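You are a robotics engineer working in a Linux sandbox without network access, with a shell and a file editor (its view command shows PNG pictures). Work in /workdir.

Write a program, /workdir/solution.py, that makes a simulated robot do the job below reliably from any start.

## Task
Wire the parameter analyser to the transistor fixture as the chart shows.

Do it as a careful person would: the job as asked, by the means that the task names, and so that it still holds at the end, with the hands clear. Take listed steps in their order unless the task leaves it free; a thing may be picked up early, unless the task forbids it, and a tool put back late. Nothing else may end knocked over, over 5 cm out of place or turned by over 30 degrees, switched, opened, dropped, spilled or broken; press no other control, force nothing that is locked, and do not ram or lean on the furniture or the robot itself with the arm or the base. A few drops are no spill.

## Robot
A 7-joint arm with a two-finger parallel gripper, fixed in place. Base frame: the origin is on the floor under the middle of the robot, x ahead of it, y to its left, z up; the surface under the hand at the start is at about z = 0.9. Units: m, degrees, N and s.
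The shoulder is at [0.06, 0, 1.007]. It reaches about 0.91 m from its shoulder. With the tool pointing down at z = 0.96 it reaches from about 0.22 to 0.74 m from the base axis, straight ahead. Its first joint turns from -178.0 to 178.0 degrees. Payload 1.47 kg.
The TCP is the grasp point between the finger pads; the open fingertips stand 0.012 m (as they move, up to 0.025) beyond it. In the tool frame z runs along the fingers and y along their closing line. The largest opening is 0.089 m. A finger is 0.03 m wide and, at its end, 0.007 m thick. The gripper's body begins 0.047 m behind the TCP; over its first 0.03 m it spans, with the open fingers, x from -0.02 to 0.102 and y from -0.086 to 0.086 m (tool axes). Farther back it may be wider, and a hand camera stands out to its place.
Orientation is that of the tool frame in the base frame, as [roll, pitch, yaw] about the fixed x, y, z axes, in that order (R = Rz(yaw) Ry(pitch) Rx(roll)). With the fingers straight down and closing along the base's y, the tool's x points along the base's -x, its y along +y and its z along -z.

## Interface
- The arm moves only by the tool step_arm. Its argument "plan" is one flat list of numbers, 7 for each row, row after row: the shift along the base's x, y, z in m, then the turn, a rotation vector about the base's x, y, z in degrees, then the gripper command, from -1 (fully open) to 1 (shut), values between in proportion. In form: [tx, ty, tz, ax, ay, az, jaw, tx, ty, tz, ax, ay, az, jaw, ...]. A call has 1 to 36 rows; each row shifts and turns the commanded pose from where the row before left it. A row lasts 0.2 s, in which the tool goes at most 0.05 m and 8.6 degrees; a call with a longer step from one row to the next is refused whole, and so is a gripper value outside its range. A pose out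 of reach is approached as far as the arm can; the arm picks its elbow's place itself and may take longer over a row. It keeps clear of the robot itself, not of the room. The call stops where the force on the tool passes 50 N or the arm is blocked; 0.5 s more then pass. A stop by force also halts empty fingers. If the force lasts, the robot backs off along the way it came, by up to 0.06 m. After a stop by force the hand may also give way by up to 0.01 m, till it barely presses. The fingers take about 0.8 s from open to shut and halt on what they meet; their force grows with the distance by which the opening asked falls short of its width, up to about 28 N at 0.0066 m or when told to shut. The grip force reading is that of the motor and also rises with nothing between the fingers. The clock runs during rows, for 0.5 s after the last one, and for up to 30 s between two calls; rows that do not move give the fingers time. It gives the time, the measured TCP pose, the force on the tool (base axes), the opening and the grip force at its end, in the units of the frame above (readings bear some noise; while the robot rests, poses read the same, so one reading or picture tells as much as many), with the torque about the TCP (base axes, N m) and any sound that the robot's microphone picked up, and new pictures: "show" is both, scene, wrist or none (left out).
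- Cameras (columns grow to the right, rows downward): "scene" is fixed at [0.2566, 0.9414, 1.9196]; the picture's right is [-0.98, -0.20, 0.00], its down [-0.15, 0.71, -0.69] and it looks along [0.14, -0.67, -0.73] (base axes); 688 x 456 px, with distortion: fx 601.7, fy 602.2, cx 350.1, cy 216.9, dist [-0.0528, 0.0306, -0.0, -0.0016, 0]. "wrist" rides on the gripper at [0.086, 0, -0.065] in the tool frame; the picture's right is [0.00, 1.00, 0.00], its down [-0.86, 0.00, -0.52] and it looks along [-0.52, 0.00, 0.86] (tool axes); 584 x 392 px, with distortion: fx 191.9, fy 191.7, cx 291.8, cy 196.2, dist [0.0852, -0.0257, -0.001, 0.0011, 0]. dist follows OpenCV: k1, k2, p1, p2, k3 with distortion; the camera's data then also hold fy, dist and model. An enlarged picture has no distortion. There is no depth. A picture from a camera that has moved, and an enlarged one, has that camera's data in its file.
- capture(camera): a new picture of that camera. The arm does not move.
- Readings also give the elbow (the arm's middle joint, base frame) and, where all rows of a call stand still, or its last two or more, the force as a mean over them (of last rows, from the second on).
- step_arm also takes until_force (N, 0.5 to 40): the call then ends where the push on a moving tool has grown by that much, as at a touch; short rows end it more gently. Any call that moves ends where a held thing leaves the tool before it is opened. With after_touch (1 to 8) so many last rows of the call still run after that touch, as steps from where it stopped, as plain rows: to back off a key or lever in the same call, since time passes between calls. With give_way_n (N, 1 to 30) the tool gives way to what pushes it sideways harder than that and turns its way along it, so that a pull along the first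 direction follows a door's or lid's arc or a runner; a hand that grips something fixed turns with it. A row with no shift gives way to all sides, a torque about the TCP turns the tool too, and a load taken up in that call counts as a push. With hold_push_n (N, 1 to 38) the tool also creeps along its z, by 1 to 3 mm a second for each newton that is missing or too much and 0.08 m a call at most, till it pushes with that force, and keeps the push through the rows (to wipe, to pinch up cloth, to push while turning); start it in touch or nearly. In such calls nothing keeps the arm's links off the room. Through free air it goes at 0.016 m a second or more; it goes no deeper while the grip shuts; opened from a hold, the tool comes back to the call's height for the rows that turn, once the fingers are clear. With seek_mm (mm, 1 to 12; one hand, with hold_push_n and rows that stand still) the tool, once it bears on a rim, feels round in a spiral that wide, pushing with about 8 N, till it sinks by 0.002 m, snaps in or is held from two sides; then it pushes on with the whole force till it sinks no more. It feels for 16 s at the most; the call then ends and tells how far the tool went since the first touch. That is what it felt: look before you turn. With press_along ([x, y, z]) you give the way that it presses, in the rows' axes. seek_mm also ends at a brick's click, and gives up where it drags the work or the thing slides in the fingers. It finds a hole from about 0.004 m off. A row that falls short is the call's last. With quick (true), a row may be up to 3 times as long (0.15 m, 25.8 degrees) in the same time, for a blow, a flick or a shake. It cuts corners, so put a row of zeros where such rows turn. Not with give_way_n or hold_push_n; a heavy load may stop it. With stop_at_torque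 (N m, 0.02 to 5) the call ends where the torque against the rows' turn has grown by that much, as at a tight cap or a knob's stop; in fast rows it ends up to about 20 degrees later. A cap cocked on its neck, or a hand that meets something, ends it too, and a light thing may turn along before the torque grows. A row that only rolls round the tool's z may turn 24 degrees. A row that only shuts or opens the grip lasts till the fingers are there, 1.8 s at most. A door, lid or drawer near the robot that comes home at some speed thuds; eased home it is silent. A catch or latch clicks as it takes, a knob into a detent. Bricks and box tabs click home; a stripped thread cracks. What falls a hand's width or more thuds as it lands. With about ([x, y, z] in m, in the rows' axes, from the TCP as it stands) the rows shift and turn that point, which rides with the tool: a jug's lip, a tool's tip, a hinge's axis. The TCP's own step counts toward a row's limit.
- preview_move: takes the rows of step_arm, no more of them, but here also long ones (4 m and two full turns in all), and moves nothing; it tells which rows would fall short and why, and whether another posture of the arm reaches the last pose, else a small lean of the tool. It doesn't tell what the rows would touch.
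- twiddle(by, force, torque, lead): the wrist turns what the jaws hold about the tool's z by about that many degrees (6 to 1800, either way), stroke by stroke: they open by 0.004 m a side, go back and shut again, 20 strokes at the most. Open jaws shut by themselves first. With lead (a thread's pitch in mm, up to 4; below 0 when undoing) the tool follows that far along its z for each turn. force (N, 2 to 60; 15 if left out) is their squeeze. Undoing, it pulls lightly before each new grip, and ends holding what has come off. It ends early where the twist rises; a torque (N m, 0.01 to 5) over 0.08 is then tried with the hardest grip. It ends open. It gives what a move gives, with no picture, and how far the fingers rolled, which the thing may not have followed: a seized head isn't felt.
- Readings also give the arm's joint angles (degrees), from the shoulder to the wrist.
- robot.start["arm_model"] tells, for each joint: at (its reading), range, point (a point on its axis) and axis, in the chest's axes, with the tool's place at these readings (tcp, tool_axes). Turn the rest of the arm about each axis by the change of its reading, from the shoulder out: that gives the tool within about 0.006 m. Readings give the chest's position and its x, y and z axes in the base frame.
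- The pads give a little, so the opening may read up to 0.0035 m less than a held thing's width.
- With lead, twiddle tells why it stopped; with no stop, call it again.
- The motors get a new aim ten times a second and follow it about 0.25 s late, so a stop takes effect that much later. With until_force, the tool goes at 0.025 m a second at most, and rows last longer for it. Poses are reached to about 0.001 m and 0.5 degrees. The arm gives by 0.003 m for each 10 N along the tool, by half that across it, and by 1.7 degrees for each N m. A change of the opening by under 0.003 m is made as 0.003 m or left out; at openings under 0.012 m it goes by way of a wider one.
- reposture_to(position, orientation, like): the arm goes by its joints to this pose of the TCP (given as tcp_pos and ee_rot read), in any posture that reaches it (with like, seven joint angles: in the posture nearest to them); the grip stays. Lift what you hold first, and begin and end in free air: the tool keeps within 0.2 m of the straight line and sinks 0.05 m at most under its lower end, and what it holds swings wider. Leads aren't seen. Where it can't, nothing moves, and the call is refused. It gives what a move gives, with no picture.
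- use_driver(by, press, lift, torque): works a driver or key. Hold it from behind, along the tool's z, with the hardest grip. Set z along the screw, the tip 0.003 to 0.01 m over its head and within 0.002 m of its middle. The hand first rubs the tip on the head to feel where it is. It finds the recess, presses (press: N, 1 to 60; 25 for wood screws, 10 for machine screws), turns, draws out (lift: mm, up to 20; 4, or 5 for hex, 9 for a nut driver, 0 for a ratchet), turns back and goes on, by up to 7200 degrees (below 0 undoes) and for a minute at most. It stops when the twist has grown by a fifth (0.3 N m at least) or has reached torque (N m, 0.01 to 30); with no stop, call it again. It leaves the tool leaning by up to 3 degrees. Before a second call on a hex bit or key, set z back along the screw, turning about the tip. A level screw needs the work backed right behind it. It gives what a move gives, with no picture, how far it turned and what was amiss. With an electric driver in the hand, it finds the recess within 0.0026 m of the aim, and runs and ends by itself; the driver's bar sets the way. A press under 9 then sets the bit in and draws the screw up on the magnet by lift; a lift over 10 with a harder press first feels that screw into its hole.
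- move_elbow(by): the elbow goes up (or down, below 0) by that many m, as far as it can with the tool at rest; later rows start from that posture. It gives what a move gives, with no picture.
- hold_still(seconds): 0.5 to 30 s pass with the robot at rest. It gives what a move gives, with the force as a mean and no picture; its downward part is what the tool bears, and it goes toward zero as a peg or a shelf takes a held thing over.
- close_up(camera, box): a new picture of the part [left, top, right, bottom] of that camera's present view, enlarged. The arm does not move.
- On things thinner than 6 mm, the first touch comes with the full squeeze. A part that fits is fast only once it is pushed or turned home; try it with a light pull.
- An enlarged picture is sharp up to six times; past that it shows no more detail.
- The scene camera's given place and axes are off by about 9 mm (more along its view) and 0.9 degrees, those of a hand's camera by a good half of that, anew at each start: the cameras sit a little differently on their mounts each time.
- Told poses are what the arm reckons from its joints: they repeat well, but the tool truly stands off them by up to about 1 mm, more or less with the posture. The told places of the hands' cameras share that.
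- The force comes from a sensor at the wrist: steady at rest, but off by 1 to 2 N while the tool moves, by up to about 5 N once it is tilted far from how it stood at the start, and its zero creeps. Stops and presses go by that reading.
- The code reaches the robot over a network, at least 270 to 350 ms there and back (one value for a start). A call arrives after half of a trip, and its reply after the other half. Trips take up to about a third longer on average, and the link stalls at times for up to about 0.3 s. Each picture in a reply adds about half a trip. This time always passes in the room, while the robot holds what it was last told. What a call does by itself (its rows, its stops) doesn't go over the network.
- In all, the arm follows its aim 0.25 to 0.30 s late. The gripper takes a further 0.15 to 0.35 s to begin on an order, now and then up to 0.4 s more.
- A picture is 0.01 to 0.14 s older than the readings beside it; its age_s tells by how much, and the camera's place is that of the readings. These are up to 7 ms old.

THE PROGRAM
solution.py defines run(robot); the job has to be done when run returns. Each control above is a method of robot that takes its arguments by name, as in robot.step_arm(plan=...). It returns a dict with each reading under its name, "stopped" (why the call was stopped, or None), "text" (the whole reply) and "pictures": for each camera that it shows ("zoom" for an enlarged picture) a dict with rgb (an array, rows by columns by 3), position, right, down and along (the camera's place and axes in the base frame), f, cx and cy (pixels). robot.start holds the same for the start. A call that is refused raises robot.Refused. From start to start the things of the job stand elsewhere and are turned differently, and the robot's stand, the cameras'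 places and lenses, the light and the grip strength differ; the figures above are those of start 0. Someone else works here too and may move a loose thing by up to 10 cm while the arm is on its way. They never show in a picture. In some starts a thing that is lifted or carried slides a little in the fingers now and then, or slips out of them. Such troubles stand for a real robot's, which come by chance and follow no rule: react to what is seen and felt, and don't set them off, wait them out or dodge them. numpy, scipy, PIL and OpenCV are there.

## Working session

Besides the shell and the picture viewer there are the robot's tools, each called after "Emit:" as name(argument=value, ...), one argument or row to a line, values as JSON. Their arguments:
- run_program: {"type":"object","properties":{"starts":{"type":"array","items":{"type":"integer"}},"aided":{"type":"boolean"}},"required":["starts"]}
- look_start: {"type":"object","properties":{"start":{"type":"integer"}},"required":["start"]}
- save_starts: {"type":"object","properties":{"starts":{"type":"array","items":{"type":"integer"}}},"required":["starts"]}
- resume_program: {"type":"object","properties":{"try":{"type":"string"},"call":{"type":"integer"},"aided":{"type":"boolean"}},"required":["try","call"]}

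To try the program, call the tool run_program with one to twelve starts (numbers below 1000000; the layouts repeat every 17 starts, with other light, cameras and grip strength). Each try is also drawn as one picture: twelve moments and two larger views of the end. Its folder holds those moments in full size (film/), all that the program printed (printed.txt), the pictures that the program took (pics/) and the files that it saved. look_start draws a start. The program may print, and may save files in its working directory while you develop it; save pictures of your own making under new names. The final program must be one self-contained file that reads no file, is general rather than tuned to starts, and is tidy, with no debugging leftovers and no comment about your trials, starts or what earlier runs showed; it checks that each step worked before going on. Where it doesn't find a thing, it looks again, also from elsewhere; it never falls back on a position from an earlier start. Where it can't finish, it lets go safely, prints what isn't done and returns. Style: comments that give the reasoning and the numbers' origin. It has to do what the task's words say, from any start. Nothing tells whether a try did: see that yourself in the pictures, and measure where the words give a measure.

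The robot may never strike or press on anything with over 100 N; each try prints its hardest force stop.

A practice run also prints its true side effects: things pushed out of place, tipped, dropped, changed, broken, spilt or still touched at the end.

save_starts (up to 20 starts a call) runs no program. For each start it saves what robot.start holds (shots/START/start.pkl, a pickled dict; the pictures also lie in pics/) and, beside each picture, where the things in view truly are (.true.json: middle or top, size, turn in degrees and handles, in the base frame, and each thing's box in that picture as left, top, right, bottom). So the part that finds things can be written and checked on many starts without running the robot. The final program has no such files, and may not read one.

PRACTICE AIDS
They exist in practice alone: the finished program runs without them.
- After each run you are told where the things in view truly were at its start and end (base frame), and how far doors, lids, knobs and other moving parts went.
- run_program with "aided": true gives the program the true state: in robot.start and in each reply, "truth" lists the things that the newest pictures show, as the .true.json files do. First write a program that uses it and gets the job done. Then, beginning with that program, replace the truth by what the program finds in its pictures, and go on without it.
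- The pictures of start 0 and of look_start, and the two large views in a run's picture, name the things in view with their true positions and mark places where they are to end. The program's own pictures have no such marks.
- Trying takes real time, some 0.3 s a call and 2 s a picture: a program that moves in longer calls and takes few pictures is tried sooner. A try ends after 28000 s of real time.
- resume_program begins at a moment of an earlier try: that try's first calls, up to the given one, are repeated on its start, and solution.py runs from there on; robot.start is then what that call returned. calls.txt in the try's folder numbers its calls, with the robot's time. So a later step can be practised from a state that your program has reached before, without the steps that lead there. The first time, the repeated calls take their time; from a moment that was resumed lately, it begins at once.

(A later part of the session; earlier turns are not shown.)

```bash
cd /workdir; cat src/f_handle.py
```

```text
# ---------------------------------------------------------------- handling leads on the table

# The hand takes a lying plug leaning this far toward its pin. Turned by a right angle, it then
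# leans 40 degrees the other way with the pin down, and the cord leaves freely beside the fingers.
PICK_TILT = 50
# The finger corner that is lowest in that lean, and the place along the plug where it goes.
FINGER_CORNER, CORNER_ALONG = np.array([-0.015, 0.0, 0.024]), -0.010
# What the opening reads with a plug gripped squarely, with one gripped anyhow, and with a cord.
SQUARE_HOLD, ANY_HOLD, CORD_HOLD = (0.0115, 0.0142), (0.010, 0.03), (0.0012, 0.0045)
# A free lead drags with under 1 N and the reading strays by 2 N; a box turns from 6 N on.
MOST_PULL = 4.5
# On a cord, a box's corner mostly gives way at 20 to 25 N; only where it doesn't is it pushed harder.
NUDGE_LIMITS = (28, 30, 32, 34, 36)
# A box has to end within 5 cm of its place, and one push shifts its middle by up to 15 mm.
MOST_SHIFT = 0.027
# A plug nearer than this to the line of the boxes' faces may have its cord under their edge.
TUCKED = 0.04
# How far a plug can lie from the socket of its other end with some slack left in the 0.6 m cord.
TETHER = 0.48


class Grasp:
    """A way to take what lies at a point of the table: the hand leans by tilt toward the azimuth,
    is rolled about that direction, and sets its lowest corner down this far along from the point."""

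    def __init__(self, point, azimuth, tilt=PICK_TILT, roll=0, opening=0.022, along=CORNER_ALONG):
        self.point, self.azimuth, self.tilt, self.roll = point, azimuth, tilt, roll
        self.opening, self.along = opening, along

    def pose(self, height=0.0, point=None, swing=0.0):
        """The tool's pose at this height over the grasp, or over another point and swung round."""
        way = heading(self.azimuth + swing)
        axes = turn(way, self.roll) @ lean(self.azimuth + swing, self.tilt)
        # Rolled, one finger's outer edge meets the table first.
        height += (self.opening / 2 + 0.007) * abs(np.sin(np.radians(self.roll)))
        return (self.point if point is None else point) + self.along * way + UP * height - axes @ FINGER_CORNER, axes

    def meets(self, points, margin=0.0015):
        """Which of these points lie in the fingers or between them."""
        place, axes = self.pose()
        x, y, z = np.abs((points - place) @ axes[:, 0]), np.abs((points - place) @ axes[:, 1]), (points - place) @ axes[:, 2]
        return np.any([(x < wide + margin) & (y < outer + margin) & (z < end + margin)
                       for _, wide, _, outer, _, end in hand_blocks(self.opening)[:2]], axis=0)


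class Handler(Bench):
    """Finds leads on the table, takes them up and lays them down. side is +1 for left, -1 for right."""

    def __init__(self, arm):
        super().__init__(arm)
        self.map = None
        # What the last close look showed of the other leads: their plugs, and points of their cords.
        self.plugs_near, self.cords_near = [], np.zeros((0, 3))
        self.tried_places, self.failed_grasps, self.false_plugs = [], [], []
        # Where a lead last slipped out, and whether one has lately caught on something.
        self.lost_at, self.snagged = arm.tcp, False

    def on_table(self, point):
        return np.r_[point[:2], self.table]

    def room(self, points):
        """Level distance from the nearer box."""
        return np.min([box.outside(points) for box in self.boxes], axis=0)

    def in_front(self, points):
        """Distance in front of the line of the nearer box's face."""
        analyser, fixture = self.boxes
        return -BOX_FRONT - np.where(analyser.outside(points) < fixture.outside(points),
                                     analyser.local(points)[..., 0], fixture.local(points)[..., 0])

    def beyond(self, points):
        """Distance outward from the boxes' outer sides, below 0 within their span."""
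        analyser, fixture = self.boxes
        return np.maximum(analyser.local(points)[..., 1], -fixture.local(points)[..., 1]) - BOX_HALF_WIDTH

    def seated_ends(self, colour):
        return [(box, index) for box in self.boxes for index, plugged in box.plugged.items() if plugged == colour]

    def tries(self, point, within=0.015):
        """How often a lead has been taken at this point; if it lies there still, another way is due."""
        return sum(np.linalg.norm((point - place)[:2]) < within for place in self.tried_places)

    def clearance(self, pose, opening):
        """How far the hand in this pose keeps from the boxes and the plugs that stand in them."""
        points = pose[0] + np.vstack([block_points(block, 0.01) for block in hand_blocks(opening)]) @ pose[1].T
        gaps = []
        for box in self.boxes:
            over = box.local(points)[:, 2]
            gaps.append(np.maximum(box.outside(points), over).min())
            for index in box.plugged:
                aside = np.linalg.norm((points - box.socket(index))[:, :2], axis=1)
                gaps.append(np.maximum(aside - 0.009, over - STANDING_HEIGHT).min())
        return min(gaps)

    def can_go(self, *poses):
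        return self.chain.strain(self.arm.joints, poses, self.table) < 1

    def stage(self, *poses):
        """Take, high over the bench, the posture from which these poses go best; True if there is one."""
        start = self.high_pose(azimuth_of(poses[0][1][:, 0]))
        strain, joints = self.chain.best_posture([start, *poses], self.table)
        log('strain', strain)
        return strain < 1 and self.arm.reposture(*start, joints)

    def withdraw(self):
        """Let go and lift the hand clear of everything."""
        arm = self.arm
        if arm.opening == 0.0:
            arm.grip(arm.width + 0.011)
        arm.shift(UP * max(self.table + 0.24 - arm.place[2], 0.0))

    def persist(self, step, attempts):
        """Repeat a step until it goes through; True if it did."""
        for _ in range(attempts):
            try:
                step()
                return True
            except Trouble as trouble:
                log('TROUBLE', trouble)
                self.withdraw()
        return False

    # -------- looking

    def overlook(self, aside=0.0):
        """From above: check the boxes, and map the table with a sharper picture of each half."""
        self.arm.opening = 0.012
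        self.go_over()
        self.arm.move(self.high_pose(self.azimuth, aside))
        view = self.arm.look()
        if self.follow_boxes(view):
            self.arm.move(self.high_pose(self.azimuth, aside))
            view = self.arm.look()
        level = UP * (self.table + PLUG_WIDTH / 2)
        halves = [self.arm.look_at([self.ahead * ahead + self.left * left * side + level
                                    for ahead in (0.26, 0.68) for left in (-0.03, 0.57)]) for side in (1, -1)]
        self.map = Patch([view, *halves], level_grid(self.ahead * 0.5 + level, self.azimuth, 0.32, 0.62, 0.0015), self.hidden)

    def mapped_plugs(self, colour):
        """What the map shows of this colour's plugs in front of the boxes or beside them, best first."""
        # A stretch of cord scores about 0.5, tape on the floor up to 0.65, and a plug over 0.7.
        least = np.where(self.map.on_bench(0.01), 0.5, 0.68)
        return [plug for plug in find_plugs(self.map, colour, 0.002, 0.5)
                if plug.score > self.map.at(least, plug.centre) and self.room(plug.centre) < 0.45
                and self.in_front(plug.centre) > -(BOX_FRONT + BOX_BACK) * (self.beyond(plug.centre) > 0)]

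    def look_down(self, point, azimuth, half, then=()):
        """The table round a point from close above, in a posture that suits the poses to come; or None."""
        point = self.on_table(point) + UP * 0.008
        for toward, tilt, after in ((azimuth, 0, then), (azimuth, 0, ()), (self.azimuth, 0, ()), (self.azimuth, 25, ())):
            # The fingertips show just below the picture's middle, so the aim is a little short.
            aim = point - 0.012 * heading(toward)
            pose = camera_pose(aim - max(0.21, 2.2 * half) * lean(toward, tilt)[:, 2], toward, tilt)
            if self.clearance(pose, 0.012) > 0.015 and self.stage(pose, *after) and self.arm.move(pose):
                grid = level_grid(point, toward, half, 1.45 * half, half / 120)
                view = self.arm.look_at(grid[::len(grid) - 1, ::grid.shape[1] - 1])
                self.arm.take_reading(view)
                return Patch([view], grid, self.hidden)
        return None

    def plugs_in(self, patch, colour):
        """The plugs of this colour in a close look; black and white ones must show their pin."""
        plugs = [plug for plug in find_plugs(patch, colour, 0.0007, 0.6 if colour in HUES else 0.5)
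                 if colour in HUES or patch.shows_pin(plug)]
        # A plug's relief and cord, with their shadow, can pass for a second plug that points backward.
        return [plug for rank, plug in enumerate(plugs)
                if all(np.linalg.norm(plug.centre - better.point(-0.03)) > 0.025 for better in plugs[:rank])]

    def is_tucked(self, plug):
        return self.in_front(plug.centre) < TUCKED and self.tries(plug.centre) < 3

    def locate(self, colour, side, then):
        """A lying plug of this colour, seen from close by, or None. A tucked one comes first, since
        pulling at its other end would jam it against a box; then the one on this side."""
        def merit(plug):
            doubts = sum(other.colour == colour and np.linalg.norm(other.centre - plug.centre) < 0.02 for other in self.false_plugs)
            return (min(plug.score, 0.75) + 0.15 * side * (plug.centre @ self.left) + 0.2 * self.is_tucked(plug) * (plug.score > 0.6)
                    + 0.3 * self.map.at(bench, plug.centre) - 0.15 * doubts)

        for aside in (0.0, 0.2 * side, -0.2 * side):
            self.overlook(aside)
            bench = self.map.on_bench(0.0)
            plugs = self.mapped_plugs(colour)
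            log('rough', [(p.centre, round(p.azimuth, 1), round(p.score, 2)) for p in plugs[:4]])
            for rough in sorted(plugs, key=merit, reverse=True)[:3]:
                patch = self.look_down(rough.centre, rough.azimuth, 0.06, then(rough))
                found = [plug for plug in (self.plugs_in(patch, colour) if patch else [])
                         if np.linalg.norm(plug.centre - rough.centre) < 0.035]
                log('close', [(p.centre, round(p.azimuth, 1), round(p.score, 2)) for p in found[:2]])
                if found:
                    self.plugs_near = [plug for other in COLOURS for plug in self.plugs_in(patch, other)
                                       if np.linalg.norm(plug.centre - found[0].centre) > 0.008]
                    self.cords_near = patch.foreign(colour)
                    log('others', [(p.colour, p.centre, round(p.azimuth, 1), round(p.score, 2)) for p in self.plugs_near])
                    return found[0]
                self.false_plugs.append(rough)
                self.withdraw()
        return None

    # -------- taking

    def promising(self, grasp):
        """Whether the hand has room for a grasp, and none like it has failed."""
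        tops = [np.c_[plug.top()[:, :2], np.minimum(plug.top()[:, 2], self.table + PLUG_WIDTH)] for plug in self.plugs_near]
        return (self.clearance(grasp.pose(), grasp.opening) > 0.005 and not any(grasp.meets(top).any() for top in tops)
                and not any(np.linalg.norm(grasp.point - other.point) < 0.005 and abs(wrap(grasp.azimuth - other.azimuth)) < 15
                            for other in self.failed_grasps))

    def crowding(self, grasp):
        """About how many millimetres of other leads' cords lie under the fingertips or between them."""
        points = self.cords_near * [1, 1, 0] + UP * (self.table + CORD_WIDTH)
        return len(np.unique(np.rint(points[grasp.meets(points)] * 1000), axis=0)) / (CORD_WIDTH * 1000)

    def plug_grasps(self, plug, firm):
        """Grasps of a plug, best first. One that lies skew to the fingers squares itself as they shut.
        A firm grasp is good for plugging in; the others hold less, but do to move the plug."""
        def awkwardness(choice):
            flip, tilt, roll, skew = choice
            # Rolled far, one finger only catches the plug's upper edge.
            return flip / 180 + abs(tilt - PICK_TILT) / 60 + (roll / 7) ** 2 + abs(skew) / 10

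        choices = (product([0], [PICK_TILT], [0], range(-30, 31, 10)) if firm
                   else product((0, 180), (60, PICK_TILT, 30, 15, 0), (0, 10, -10, 15, -15, 20, -20), range(-40, 41, 10)))
        for flip, tilt, roll, skew in sorted(choices, key=awkwardness):
            for opening in (0.022, 0.019):
                yield Grasp(self.on_table(plug.centre), plug.azimuth + flip + skew, tilt, roll, opening + 0.0004 * abs(skew))

    def cord_grasp(self, colour, near, apart=0.0):
        """A pinch of this colour's cord as near to a point as there is room, but this far from it; or None."""
        self.go_over()
        patch = self.look_down(near, self.azimuth, 0.11)
        if not patch:
            return None
        self.plugs_near, self.cords_near = [], patch.foreign(colour)
        choices = []
        for point, azimuth in list(zip(*find_cord(patch, colour)))[::6]:
            distance = np.linalg.norm((point - near)[:2])
            for flip in (0, 180) if distance > apart and self.room(point) > 0.02 else ():
                grasp = Grasp(self.on_table(point), azimuth + flip, 0, 0, 0.013, FINGER_CORNER[0])
                # Another cord under the fingertips would hold them off the table.
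                choices.append((distance + 0.01 * min(self.crowding(grasp), 12) + 0.1 * self.tries(point)
                                + abs(wrap(grasp.azimuth - self.azimuth)) * 1e-4, grasp))
        for cost, grasp in sorted(choices, key=lambda choice: choice[0]):
            if self.promising(grasp) and self.can_go(grasp.pose(0.07), grasp.pose()):
                log('cord grasp', grasp.point, grasp.azimuth, 'cost', cost, len(choices))
                return grasp
        return None

    def take(self, grasp, hold, flatten=False):
        """Feel for the table, shut the fingers and check the opening; gives the view at that moment."""
        arm = self.arm
        log('take', grasp.point, 'az', round(grasp.azimuth), 'tilt', grasp.tilt, 'roll', grasp.roll, 'open', grasp.opening, 'crowding', round(self.crowding(grasp), 1))
        self.tried_places.append(grasp.point)
        arm.opening = grasp.opening
        if arm.move(grasp.pose(0.07), grasp.pose(0.022)):
            arm.move(grasp.pose(-0.005), step=0.003, until_force=3)
        landed = (arm.tcp - grasp.pose()[0])[2]
        log('landed', round(landed * 1000, 1))
        # On a neighbouring cord the fingers still reach the plug; on a plug they don't.
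        if landed < 0.007:
            # A cord that lies close beside the plug would come along, so the fingers shut above it.
            low = landed < 0.003 and hold is not CORD_HOLD
            raised = low and (flatten or self.crowding(grasp) > 3)
            arm.shift(UP * (0.0007 + CORD_WIDTH * raised))
            arm.grip(0.0, show="wrist")
            if arm.width > hold[1] and low and not raised:
                arm.grip(grasp.opening)
                arm.shift(UP * CORD_WIDTH)
                arm.grip(0.0, show="wrist")
            log('width', arm.width)
            if hold[0] < arm.width < hold[1]:
                if flatten:
                    # A plug that stands nose-down on its bent cord turns flat between the pads.
                    before = arm.tcp
                    arm.shift(-UP * 0.008, step=0.001, until_force=14, show="wrist")
                    log('flattened', ((before - arm.tcp)[2] * 1000).round(1), arm.force)
                view = View(arm.reply["pictures"]["wrist"], arm.mount)
                if flatten:
                    arm.shift(UP * 0.004)
                return view
        self.failed_grasps.append(grasp)
        raise Trouble("the fingers did not get hold of the lead")

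    def carry(self, *poses, step=0.025, **options):
        """Move with a lead in the fingers; True if nothing stopped the arm."""
        arrived = self.arm.move(*poses, step=step, **options)
        if self.arm.width < CORD_HOLD[0]:
            self.lost_at = self.arm.tcp
            raise Trouble("the lead slipped out")
        return arrived

    def draw(self, *poses):
        """Carry a lead that may catch on something; False if it did, and then the pull is eased."""
        arm, start = self.arm, self.arm.place
        for pose in poses:
            # The force reading strays by up to 5 N as the hand turns, so a wide turn takes several calls.
            for station in stations((arm.place, arm.axes), pose, 24):
                if not self.carry(station, step=0.02, until_force=MOST_PULL):
                    log('caught', arm.force, arm.tcp)
                    self.snagged, back = True, (start - arm.place) * [1, 1, 0]
                    arm.shift(back * 0.01 / max(np.linalg.norm(back), 0.01))
                    return False
        return True

    def lay_down(self, grasp, point, swing=0.0):
        """Set the held lead down at a point, or short of it where its cord comes taut."""
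        self.draw(grasp.pose(0.03, point, swing))
        self.arm.shift(UP * (grasp.pose(-0.003)[0] - self.arm.place)[2], step=0.004, until_force=2.5)
        self.withdraw()

    # -------- making room

    def free_place(self, plug, azimuth):
        """The least cluttered place nearby for a plug that is to lie at this azimuth."""
        grid, cell = self.map.grid, self.map.cell
        down, right = cell * np.mgrid[-30:31, -30:31]
        c, s = np.cos(np.radians(azimuth - self.map.azimuth)), np.sin(np.radians(azimuth - self.map.azimuth))
        window = np.float32((np.abs(down * c + right * s) < 0.035) & (np.abs(down * s - right * c) < 0.02))
        cover = np.maximum(self.map.anything(), 0.3 * ~self.map.seen)
        clutter = cv2.filter2D(np.float32(cover), -1, window / window.sum())
        way = (grid - plug.centre) * [1, 1, 0]
        distance = np.linalg.norm(way, axis=-1)
        # The hand needs 9 cm in front of the boxes.
        allowed = self.map.on_bench(0.06) & (distance > 0.04) & (self.in_front(grid) > 0.09) & (self.in_front(grid) < 0.24)
        allowed &= self.beyond(grid) < max(self.beyond(plug.centre), 0.04)
        for box, index in self.seated_ends(plug.colour):
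            allowed &= np.linalg.norm((grid - box.socket(index))[..., :2], axis=-1) < TETHER
        # The open fingers need 5 cm beside other plugs, and where a grasp has been tried it may fail again.
        taken = [other.centre for colour in COLOURS for other in self.mapped_plugs(colour)[:2]] + self.tried_places[-3:]
        near = np.min([np.linalg.norm((grid - point)[..., :2], axis=-1) for point in [plug.centre, *taken]], axis=0)
        # Pushed backward, the cord would buckle and tip the plug.
        cost = 3 * clutter + distance + 1.5 * np.maximum(-way @ heading(azimuth), 0) + ramp(near, 0.055, 0.03) + 10 * ~allowed
        return self.on_table(grid[np.unravel_index(np.argmin(cost), cost.shape)])

    def relocate(self, plug):
        """Move a plug to where the hand can take it firmly: by its body, or else by its cord."""
        # It lies best along the bench, pointing away from where the rest of its lead is.
        seated = [box for box, _ in self.seated_ends(plug.colour)]
        side = (1 if seated[0] is self.boxes[1] else -1) if seated else np.sign(wrap(plug.azimuth - self.azimuth))
        error = wrap(self.azimuth + 90 * side - plug.azimuth)
        swing = np.clip(error - np.clip(error, -15, 15), -75, 75)
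        place = self.free_place(plug, plug.azimuth + swing)
        log('relocate to', place, 'swing', swing, 'failures', self.tries(plug.centre))
        grasps = filter(self.promising, self.plug_grasps(plug, False))
        for grasp in islice(grasps, 30 if self.tries(plug.centre) % 3 < 2 else 0):
            poses = grasp.pose(0.07), grasp.pose(), grasp.pose(0.03, place, swing)
            if self.can_go(*poses) or self.stage(*poses):
                self.take(grasp, ANY_HOLD)
                break
        else:
            self.withdraw()
            self.tried_places.append(plug.centre)
            grasp = self.cord_grasp(plug.colour, plug.point(-0.02), 0.035)
            if not grasp:
                self.withdraw()
                return self.haul(plug.colour)
            self.take(grasp, CORD_HOLD)
            # Near its plug the cord is stiff enough to take the plug along.
            place, swing = self.on_table(grasp.point + place - plug.centre), 0.0
        # Straight out from the boxes first, so as not to cut a corner.
        out = grasp.point - self.ahead * max(0.06 - self.in_front(grasp.point), 0.0)
        self.draw(grasp.pose(0.006), grasp.pose(0.02, out), grasp.pose(0.03, place, swing))
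        self.lay_down(grasp, place, swing)

    def haul(self, colour):
        """Draw a lead into the open by its cord, when its plug is hidden, lies on a box or hangs off
        the table; False if no place is left at which to try that."""
        anchors = [box.socket(index) for box, index in self.seated_ends(colour)] or [box.centre for box in self.boxes]
        goal = self.on_table(np.mean(anchors, axis=0) - self.ahead * (BOX_FRONT + 0.17))
        points = find_cord(self.map, colour)[0]
        points = points[(self.in_front(points) > 0.05) & (self.map.at(self.map.on_bench(0.04), points) > 0.5)]
        # What is farthest from the goal is nearest to the loose end. Places that led to nothing are passed over.
        points = [point for point in points if not self.tries(point, 0.05)]
        if not points:
            return False
        self.tried_places.append(max(points, key=lambda point: min(np.linalg.norm(point - goal), TETHER)))
        grasp = self.cord_grasp(colour, self.tried_places[-1])
        if not grasp:
            return False
        self.take(grasp, CORD_HOLD)
        # Held high, the cord draws its plug over whatever else stands on the box.
        self.draw(grasp.pose(0.04), grasp.pose(0.14, (grasp.point + goal) / 2), grasp.pose(0.1, goal))
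        self.lay_down(grasp, goal)
        return True

    # -------- a box that stands on a cord

    def front_strip(self, box):
        """The table along a box's face, seen from the front, and how far left each of its columns lies."""
        self.go_over()
        self.face(self.on_table(box.point(-BOX_FRONT, 0.0)), self.azimuth, 25, 0.3)
        grid = level_grid(self.on_table(box.point(-BOX_FRONT - 0.05, 0.0)) + UP * 0.002, box.azimuth, 0.05, BOX_HALF_WIDTH + 0.02, 0.0008)
        view = self.arm.look_at(grid[::len(grid) - 1, ::grid.shape[1] - 1])
        return Patch([view], grid, lambda view, points: box.outside(points) < 0.001), box.local(grid[0])[:, 1]

    def pinched_side(self, box, colours):
        """The side at which a cord of these colours runs under a box's front edge; 0 if none does."""
        patch, across = self.front_strip(box)
        within = np.abs(across) < BOX_HALF_WIDTH
        for colour in colours:
            found = patch.paint(colour) > 0.5
            touching = (found & (box.outside(patch.grid) < 0.003)).any(axis=0) & within
            if touching.any(): log('touching', box.name, colour, touching.sum() * patch.cell, across[touching][[0, -1]])
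            # A cord that only hangs down the face covers less than this.
            if touching.sum() * patch.cell > 0.008:
                # It goes on under the box on the side where it is no longer seen.
                stretches, _ = ndimage.label((touching | ~found.any(axis=0)) & within)
                return np.sign(across[np.isin(stretches, stretches[touching])].mean())
        return 0

    def nudge(self, box, side, limit):
        """Push a corner of a box back by about 2 cm. The fingers slide up its face meanwhile,
        so that their friction takes weight off the cord."""
        arm, axes = self.arm, lean(box.azimuth, 30)
        tip = axes @ (FINGER_CORNER * [-1, 1, 1])
        start, end = ((box.point(back - BOX_FRONT, side * (BOX_HALF_WIDTH - 0.023)) - UP * below - tip, axes)
                      for back, below in ((-0.008, 0.028), (0.028, 0.008)))
        above = (start[0] + UP * 0.08 - self.ahead * 0.03, axes)
        arm.opening = PLUG_WIDTH
        if not (self.stage(above, start, end) and arm.move(above) and arm.move(start, step=0.01, until_force=4)):
            raise Trouble(f"the face of the {box.name} is out of reach")
        arm.move(end, step=0.0012, until_force=limit)
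        log('nudged', side, arm.force, arm.tcp - end[0])
        arm.move(start, above, step=0.02)
        self.overlook()

    def unpinch(self, box, colours):
        """Push a box off any cord of these colours that it stands on, as far as it may leave its place."""
        for limit in NUDGE_LIMITS:
            side = np.linalg.norm(box.centre - box.home) < MOST_SHIFT and self.pinched_side(box, colours)
            log('pinch', side)
            if not (side and self.persist(lambda: self.nudge(box, side, limit), 1)):
                return
```

```bash
cd /workdir; cat src/c_boxes.py src/d_bench.py
```

```text
# ---------------------------------------------------------------- the two boxes

# Sizes of the apparatus, measured from pictures: seven sockets in a row on each box's top.
SOCKETS = 7
PITCH = 0.038
SOCKET_RADIUS = 0.0083
BOX_HALF_WIDTH, BOX_FRONT, BOX_BACK = 0.148, 0.049, 0.098
ANALYSER_HEIGHT, FIXTURE_HEIGHT = 0.070, 0.055
PORTRAIT_CELL = 0.0005


class Box:
    """pose: the middle socket's x, y, z, the azimuth of the box's back, and the row's slope."""

    def __init__(self, name, height, pose):
        self.name, self.height, self.pose = name, height, np.array(pose, float)
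        # A picture of its top and its place as first found, and the colour in each of its sockets.
        self.portrait = self.home = None
        self.plugged = {}

    @property
    def centre(self):
        return self.pose[:3]

    @property
    def azimuth(self):
        return self.pose[3]

    def point(self, back, left, pose=None):
        """A point of the top, given from the middle socket."""
        pose = self.pose if pose is None else pose
        back, left = np.asarray(back)[..., None], np.asarray(left)[..., None]
        return pose[:3] + back * heading(pose[3]) + left * (heading(pose[3] + 90) + pose[4] * UP)

    def socket(self, index, pose=None):
        """Sockets count from the left as the robot sees them."""
        return self.point(0.0, (SOCKETS // 2 - np.asarray(index)) * PITCH, pose)

    def local(self, points):
        """Back, left and height over the top."""
        axes = np.column_stack([heading(self.azimuth), heading(self.azimuth + 90), UP])
        return (points - self.centre) @ axes

    def outside(self, points):
        """Level distance from the box's outline, below 0 within it."""
        local = self.local(points)
        along = np.maximum(local[..., 0] - BOX_BACK, -BOX_FRONT - local[..., 0])
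        across = np.abs(local[..., 1]) - BOX_HALF_WIDTH
        return np.where((along > 0) & (across > 0), np.hypot(along, across), np.maximum(along, across))

    def corners(self):
        return self.point(np.array([-BOX_FRONT, -BOX_FRONT, BOX_BACK, BOX_BACK]),
                          np.array([1, -1, -1, 1]) * BOX_HALF_WIDTH)

    def grey(self, colours):
        """The lettering is black on the analyser and white on the fixture; coloured leads fade from this."""
        return colours.max(-1) if self.name == "analyser" else colours.min(-1)

    def top_grid(self, pose, margin, cell):
        """The top without its rounded edge, in whole cells of all the sizes in use, plus a margin."""
        return level_grid(self.point(0.024, 0.0, pose), pose[3], 0.072 + margin, 0.144 + margin, cell)

    def match(self, view, cell, reach, turns):
        """The pose, within reach and these turns, at which a view best shows the portrait's lettering."""
        def lettering(colours):
            grey = self.grey(colours)
            return cv2.GaussianBlur(grey, (0, 0), 0.7) - cv2.GaussianBlur(grey, (0, 0), 0.008 / cell)

        size = self.top_grid(self.pose, 0.0, cell).shape[1::-1]
        template = lettering(cv2.resize(self.portrait, size, interpolation=cv2.INTER_AREA))
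        # Only the lettering's own places count, so that plugs and cords on the top do little harm.
        mask = ndimage.maximum_filter(np.abs(template) > 0.4 * np.abs(template).max(), int(0.006 / cell) + 1)
        fits = []
        for angle in turns:
            grid = self.top_grid(self.pose + [0, 0, 0, angle, 0], reach, cell)
            row, column, score = peak(correlate(lettering(view.sample(grid)[0]), template, mask))
            fits.append((*grid_point(grid, row + size[1] // 2, column + size[0] // 2), self.azimuth + angle, score))
        fits = np.array(fits)
        best, _, score = peak(fits[:, 4:])
        x, y, z, azimuth = (np.interp(best, np.arange(len(fits)), fits[:, k]) for k in range(4))
        return np.r_[[x, y, z] - 0.024 * heading(azimuth), azimuth, self.pose[4]], score


def socket_scores(colours, cell):
    """How much each cell of a level patch looks like the middle of a socket's dark disc."""
    reach = int(round(1.5 * SOCKET_RADIUS / cell))
    radius = cell * np.hypot(*np.mgrid[-reach:reach + 1, -reach:reach + 1])
    template = np.clip((radius - SOCKET_RADIUS) / max(cell, 0.0005), -1, 1)
    # The middle is left out: the hole's bright rim lies there.
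    mask = (radius > 0.5 * SOCKET_RADIUS) & (radius < 1.5 * SOCKET_RADIUS)
    return np.pad(correlate(colours.max(-1), template, mask), reach)


def spot_socket(view, guess, reach):
    """The socket within reach of the guess, on the level of the guess, and how well it matches."""
    half = reach + 1.5 * SOCKET_RADIUS
    grid = level_grid(guess, 0, half, half, 0.0004)
    colours, seen = view.sample(grid)
    if not seen.all():
        return guess, 0.0
    row, column, score = peak(socket_scores(colours, 0.0004))
    return grid_point(grid, row, column), score


def find_socket_rows(view, level):
    """Rows of seven evenly spaced discs: (end to end sockets, mean colour of the top) each."""
    cell = 0.0012
    grid = level_grid(np.r_[view.place[:2], level], 0, 0.55, 0.55, cell)
    colours, seen = view.sample(grid)
    score = socket_scores(colours, cell) * seen
    spots = np.argwhere((score == ndimage.maximum_filter(score, 11)) & (score > 0.55))
    lenient = ndimage.maximum_filter(score, 3)
    found = []
    for first in spots:
        span = np.linalg.norm(spots - first, axis=1) * cell / (PITCH * (SOCKETS - 1))
        for last in spots[np.abs(span - 1) < 0.12]:
            cells = np.rint(np.linspace(first, last, SOCKETS)).astype(int)
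            scores = np.sort(lenient[tuple(cells.T)])
            # Glare or a cord may spoil one socket of the row.
            if scores[1] > 0.5:
                found.append((scores.mean(), cells))
    rows = []
    for _, cells in sorted(found, key=lambda item: -item[0]):
        points = grid[tuple(cells.T)]
        if all(np.linalg.norm(points[3] - other[3]) > 5 * PITCH for other, _ in rows):
            between = (cells[1:] + cells[:-1]) // 2
            rows.append((points, np.median(colours[tuple(between.T)], axis=0)))
    return rows[:2]


def boxes_in(view, table):
    """The analyser and the fixture as one picture from above places them, or None."""
    rows = find_socket_rows(view, table + (ANALYSER_HEIGHT + FIXTURE_HEIGHT) / 2)
    if len(rows) < 2:
        return None
    # The fixture is the blue box, the analyser the pale one.
    rows.sort(key=lambda row: row[1][2] / row[1].sum())
    boxes = []
    for (points, _), name, height in zip(rows, ("analyser", "fixture"), (ANALYSER_HEIGHT, FIXTURE_HEIGHT)):
        along = points[-1] - points[0]
        # The known length of the row gives its distance from the camera.
        centre = view.place + (points.mean(0) - view.place) * PITCH * (SOCKETS - 1) / np.linalg.norm(along)
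        back = np.cross(UP, along)
        boxes.append(Box(name, height, [*centre, azimuth_of(back * np.sign(back @ centre)), 0.0]))
    return boxes


def sightings_in(view, boxes, reach):
    """(picture, box number, socket number, pixel) of the bare sockets that a view shows well."""
    found = []
    for number, box in enumerate(boxes):
        for index in range(SOCKETS):
            point, score = spot_socket(view, box.socket(index), reach)
            if score > 0.8:
                found.append((view.picture, number, index, view.project(point)))
    return found


def adjust(sightings, boxes, mount, free_mount):
    """Fit the boxes' poses, and the camera's mount if asked, to the sightings; gives the mount."""
    groups = {}
    for picture, number, index, pixel in sightings:
        groups.setdefault((id(picture), number), (picture, number, []))[2].append((index, *pixel))
    groups = [(picture, number, np.array(rows)) for picture, number, rows in groups.values()]
    start = np.r_[mount, boxes[0].pose, boxes[1].pose]
    # Loose priors, so that whatever the sightings leave open stays as it was. The mount is told
    # to about 5 mm and half a degree.
    spread = np.r_[np.repeat([0.005, 0.01], 3) * (1 if free_mount else 1e-4), [0.1, 0.1, 0.01, 20, 0.02] * 2]

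    def errors(change):
        values = start + change * spread
        parts = [change]
        for picture, number, rows in groups:
            view = View(picture, values[:6])
            points = boxes[number].socket(rows[:, 0], values[6 + 5 * number:11 + 5 * number])
            # In units of a milliradian, which is about what a sighting is good to.
            parts.append(((view.project(points) - rows[:, 1:]) / view.focal * 1000).ravel())
        return np.concatenate(parts)

    values = start + least_squares(errors, np.zeros(16), loss="soft_l1", f_scale=2.0).x * spread
    boxes[0].pose, boxes[1].pose = values[6:11], values[11:16]
    return values[:6]


# ---------------------------------------------------------------- the bench

NOMINAL_TABLE = 0.9
# The hand camera sees the whole bench from here: distance from the base axis, height over the table.
OVERVIEW_REACH, OVERVIEW_HEIGHT = 0.42, 0.46
# The elbow-up posture with a straight wrist, apart from the first joint.
EASY_POSTURE = [-30, 0, 100, 0, 80, 0]
# A plug in its socket, with the first bend of its cord.
STANDING_HEIGHT = 0.05


class Bench:
    """What is known of the work place."""

    def __init__(self, arm):
        self.arm = arm
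        self.chain = Chain(arm.robot.start)
        self.table = NOMINAL_TABLE
        self.azimuth = 0.0
        self.boxes = []

    @property
    def ahead(self):
        return heading(self.azimuth)

    @property
    def left(self):
        return heading(self.azimuth + 90)

    def high_pose(self, azimuth, aside=0.0):
        place = self.ahead * OVERVIEW_REACH + self.left * aside + UP * (self.table + OVERVIEW_HEIGHT)
        return camera_pose(place, azimuth, 0)

    def go_over(self):
        """Take the hand to where it overlooks the bench."""
        pose = self.high_pose(self.azimuth)
        if not self.arm.reposture(*pose, [self.azimuth, *EASY_POSTURE]):
            self.arm.move(pose)

    def face(self, point, azimuth, tilt, distance):
        """Aim the hand camera at a point."""
        self.arm.move(camera_pose(point - distance * lean(azimuth, tilt)[:, 2], azimuth, tilt))

    def hidden(self, view, points):
        """Which of these points the view can't see for the fingers or the boxes."""
        solids = [view.tcp + block_points(block, 1.0) @ view.tool_axes.T
                  for block in hand_blocks(self.arm.width)[:11]]
        if points[0, 0, 2] < self.table + 0.03:
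            solids += [np.vstack([box.corners(), box.corners() - UP * box.height]) for box in self.boxes]
            solids += [box.socket(index) + block_points((-0.009, 0.009, -0.009, 0.009, 0, STANDING_HEIGHT), 1.0)
                       for box in self.boxes for index in box.plugged]
        # Outlines are drawn in an ideal camera, where edges stay straight.
        size, focal = 1400, 350.0

        def ideal(places):
            local = (places - view.place) @ view.axes
            return local[..., :2] / np.maximum(local[..., 2:], 0.005) * focal + size / 2

        cover = np.zeros((size, size), np.uint8)
        for solid in solids:
            cv2.fillConvexPoly(cover, cv2.convexHull(np.int32(np.rint(ideal(solid)))), 1)
        pixels = np.float32(ideal(points))
        return cv2.remap(cv2.dilate(cover, np.ones((3, 3))), pixels[..., 0], pixels[..., 1], cv2.INTER_NEAREST) > 0

    def survey(self):
        """Find the boxes, then fit them and the camera's mount to views from several sides."""
        arm = self.arm
        # Shut fingers hide the least.
        arm.grip(0.012)
        for self.azimuth in (0, 45, -45, 90, -90, 20, -20):
            self.go_over()
            view = arm.look()
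            self.boxes = boxes_in(view, self.table)
            if self.boxes:
                break
        else:
            raise Trouble("the analyser and the fixture were not found")
        self.azimuth = azimuth_of(sum(heading(box.azimuth) for box in self.boxes))
        sightings = sightings_in(view, self.boxes, 0.005)
        analyser, fixture = self.boxes
        portraits = []
        # Turning the hand about two different axes tells the camera's offset from the boxes' places.
        for box, swing, tilt in ((analyser, 0, 0), (analyser, 70, 20), (analyser, 150, -55),
                                 (fixture, 0, 0), (fixture, -70, 20), (fixture, -150, -55)):
            self.face(box.point(-0.02 if tilt else -0.04, 0.0), self.azimuth + swing, tilt, 0.26)
            view = arm.look_at(box.corners() if tilt == 0 else box.socket([-0.7, SOCKETS - 0.3]))
            sightings += sightings_in(view, self.boxes, 0.010)
            arm.mount = adjust(sightings, self.boxes, arm.mount, True)
            if tilt == 0:
                portraits.append(view.picture)
            elif tilt < 0:
                self.go_over()
        for box, picture in zip(self.boxes, portraits):
            box.portrait = View(picture, arm.mount).sample(box.top_grid(box.pose, 0.0, PORTRAIT_CELL))[0]
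            box.home = box.centre.copy()
        # The sockets' discs stand half a millimetre proud of the tops.
        self.table = min(box.centre[2] - box.height for box in self.boxes) - 0.0005
        log('mount', arm.mount.tolist()); log('boxes', [x.pose.tolist() for x in self.boxes], 'table', self.table, 'az', self.azimuth)

    def follow_boxes(self, view):
        """Boxes are loose. Measure anew any that this view shows out of place; True if there was one."""
        moved = False
        for box in self.boxes:
            pose, score = box.match(view, 0.002, 0.006, [-1, 0, 1])
            if score > 0.4 and np.linalg.norm(pose[:2] - box.pose[:2]) < 0.0015 and abs(pose[3] - box.pose[3]) < 0.7:
                continue
            far_pose, far_score = box.match(view, 0.003, 0.12, np.arange(-36, 37, 3))
            self.measure(box, far_pose if far_score > score + 0.05 else pose)
            moved = True
        return moved

    def measure(self, box, guess):
        """Measure a box from close above, where it stands within 1 cm and 3 degrees of the guess."""
        known, box.pose = box.pose, guess
        self.face(box.point(-0.04, 0.0), self.azimuth, 0, 0.28)
        view = self.arm.look_at(box.corners())
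        box.pose, score = box.match(view, 0.001, 0.01, np.arange(-3, 3.1, 0.5))
        if score < 0.45:
            box.pose = known
            raise Trouble(f"the {box.name} was not found again")
        adjust(sightings_in(view, self.boxes, 0.005), self.boxes, self.arm.mount, False)
        log('measured', box.name, box.pose, score)
```

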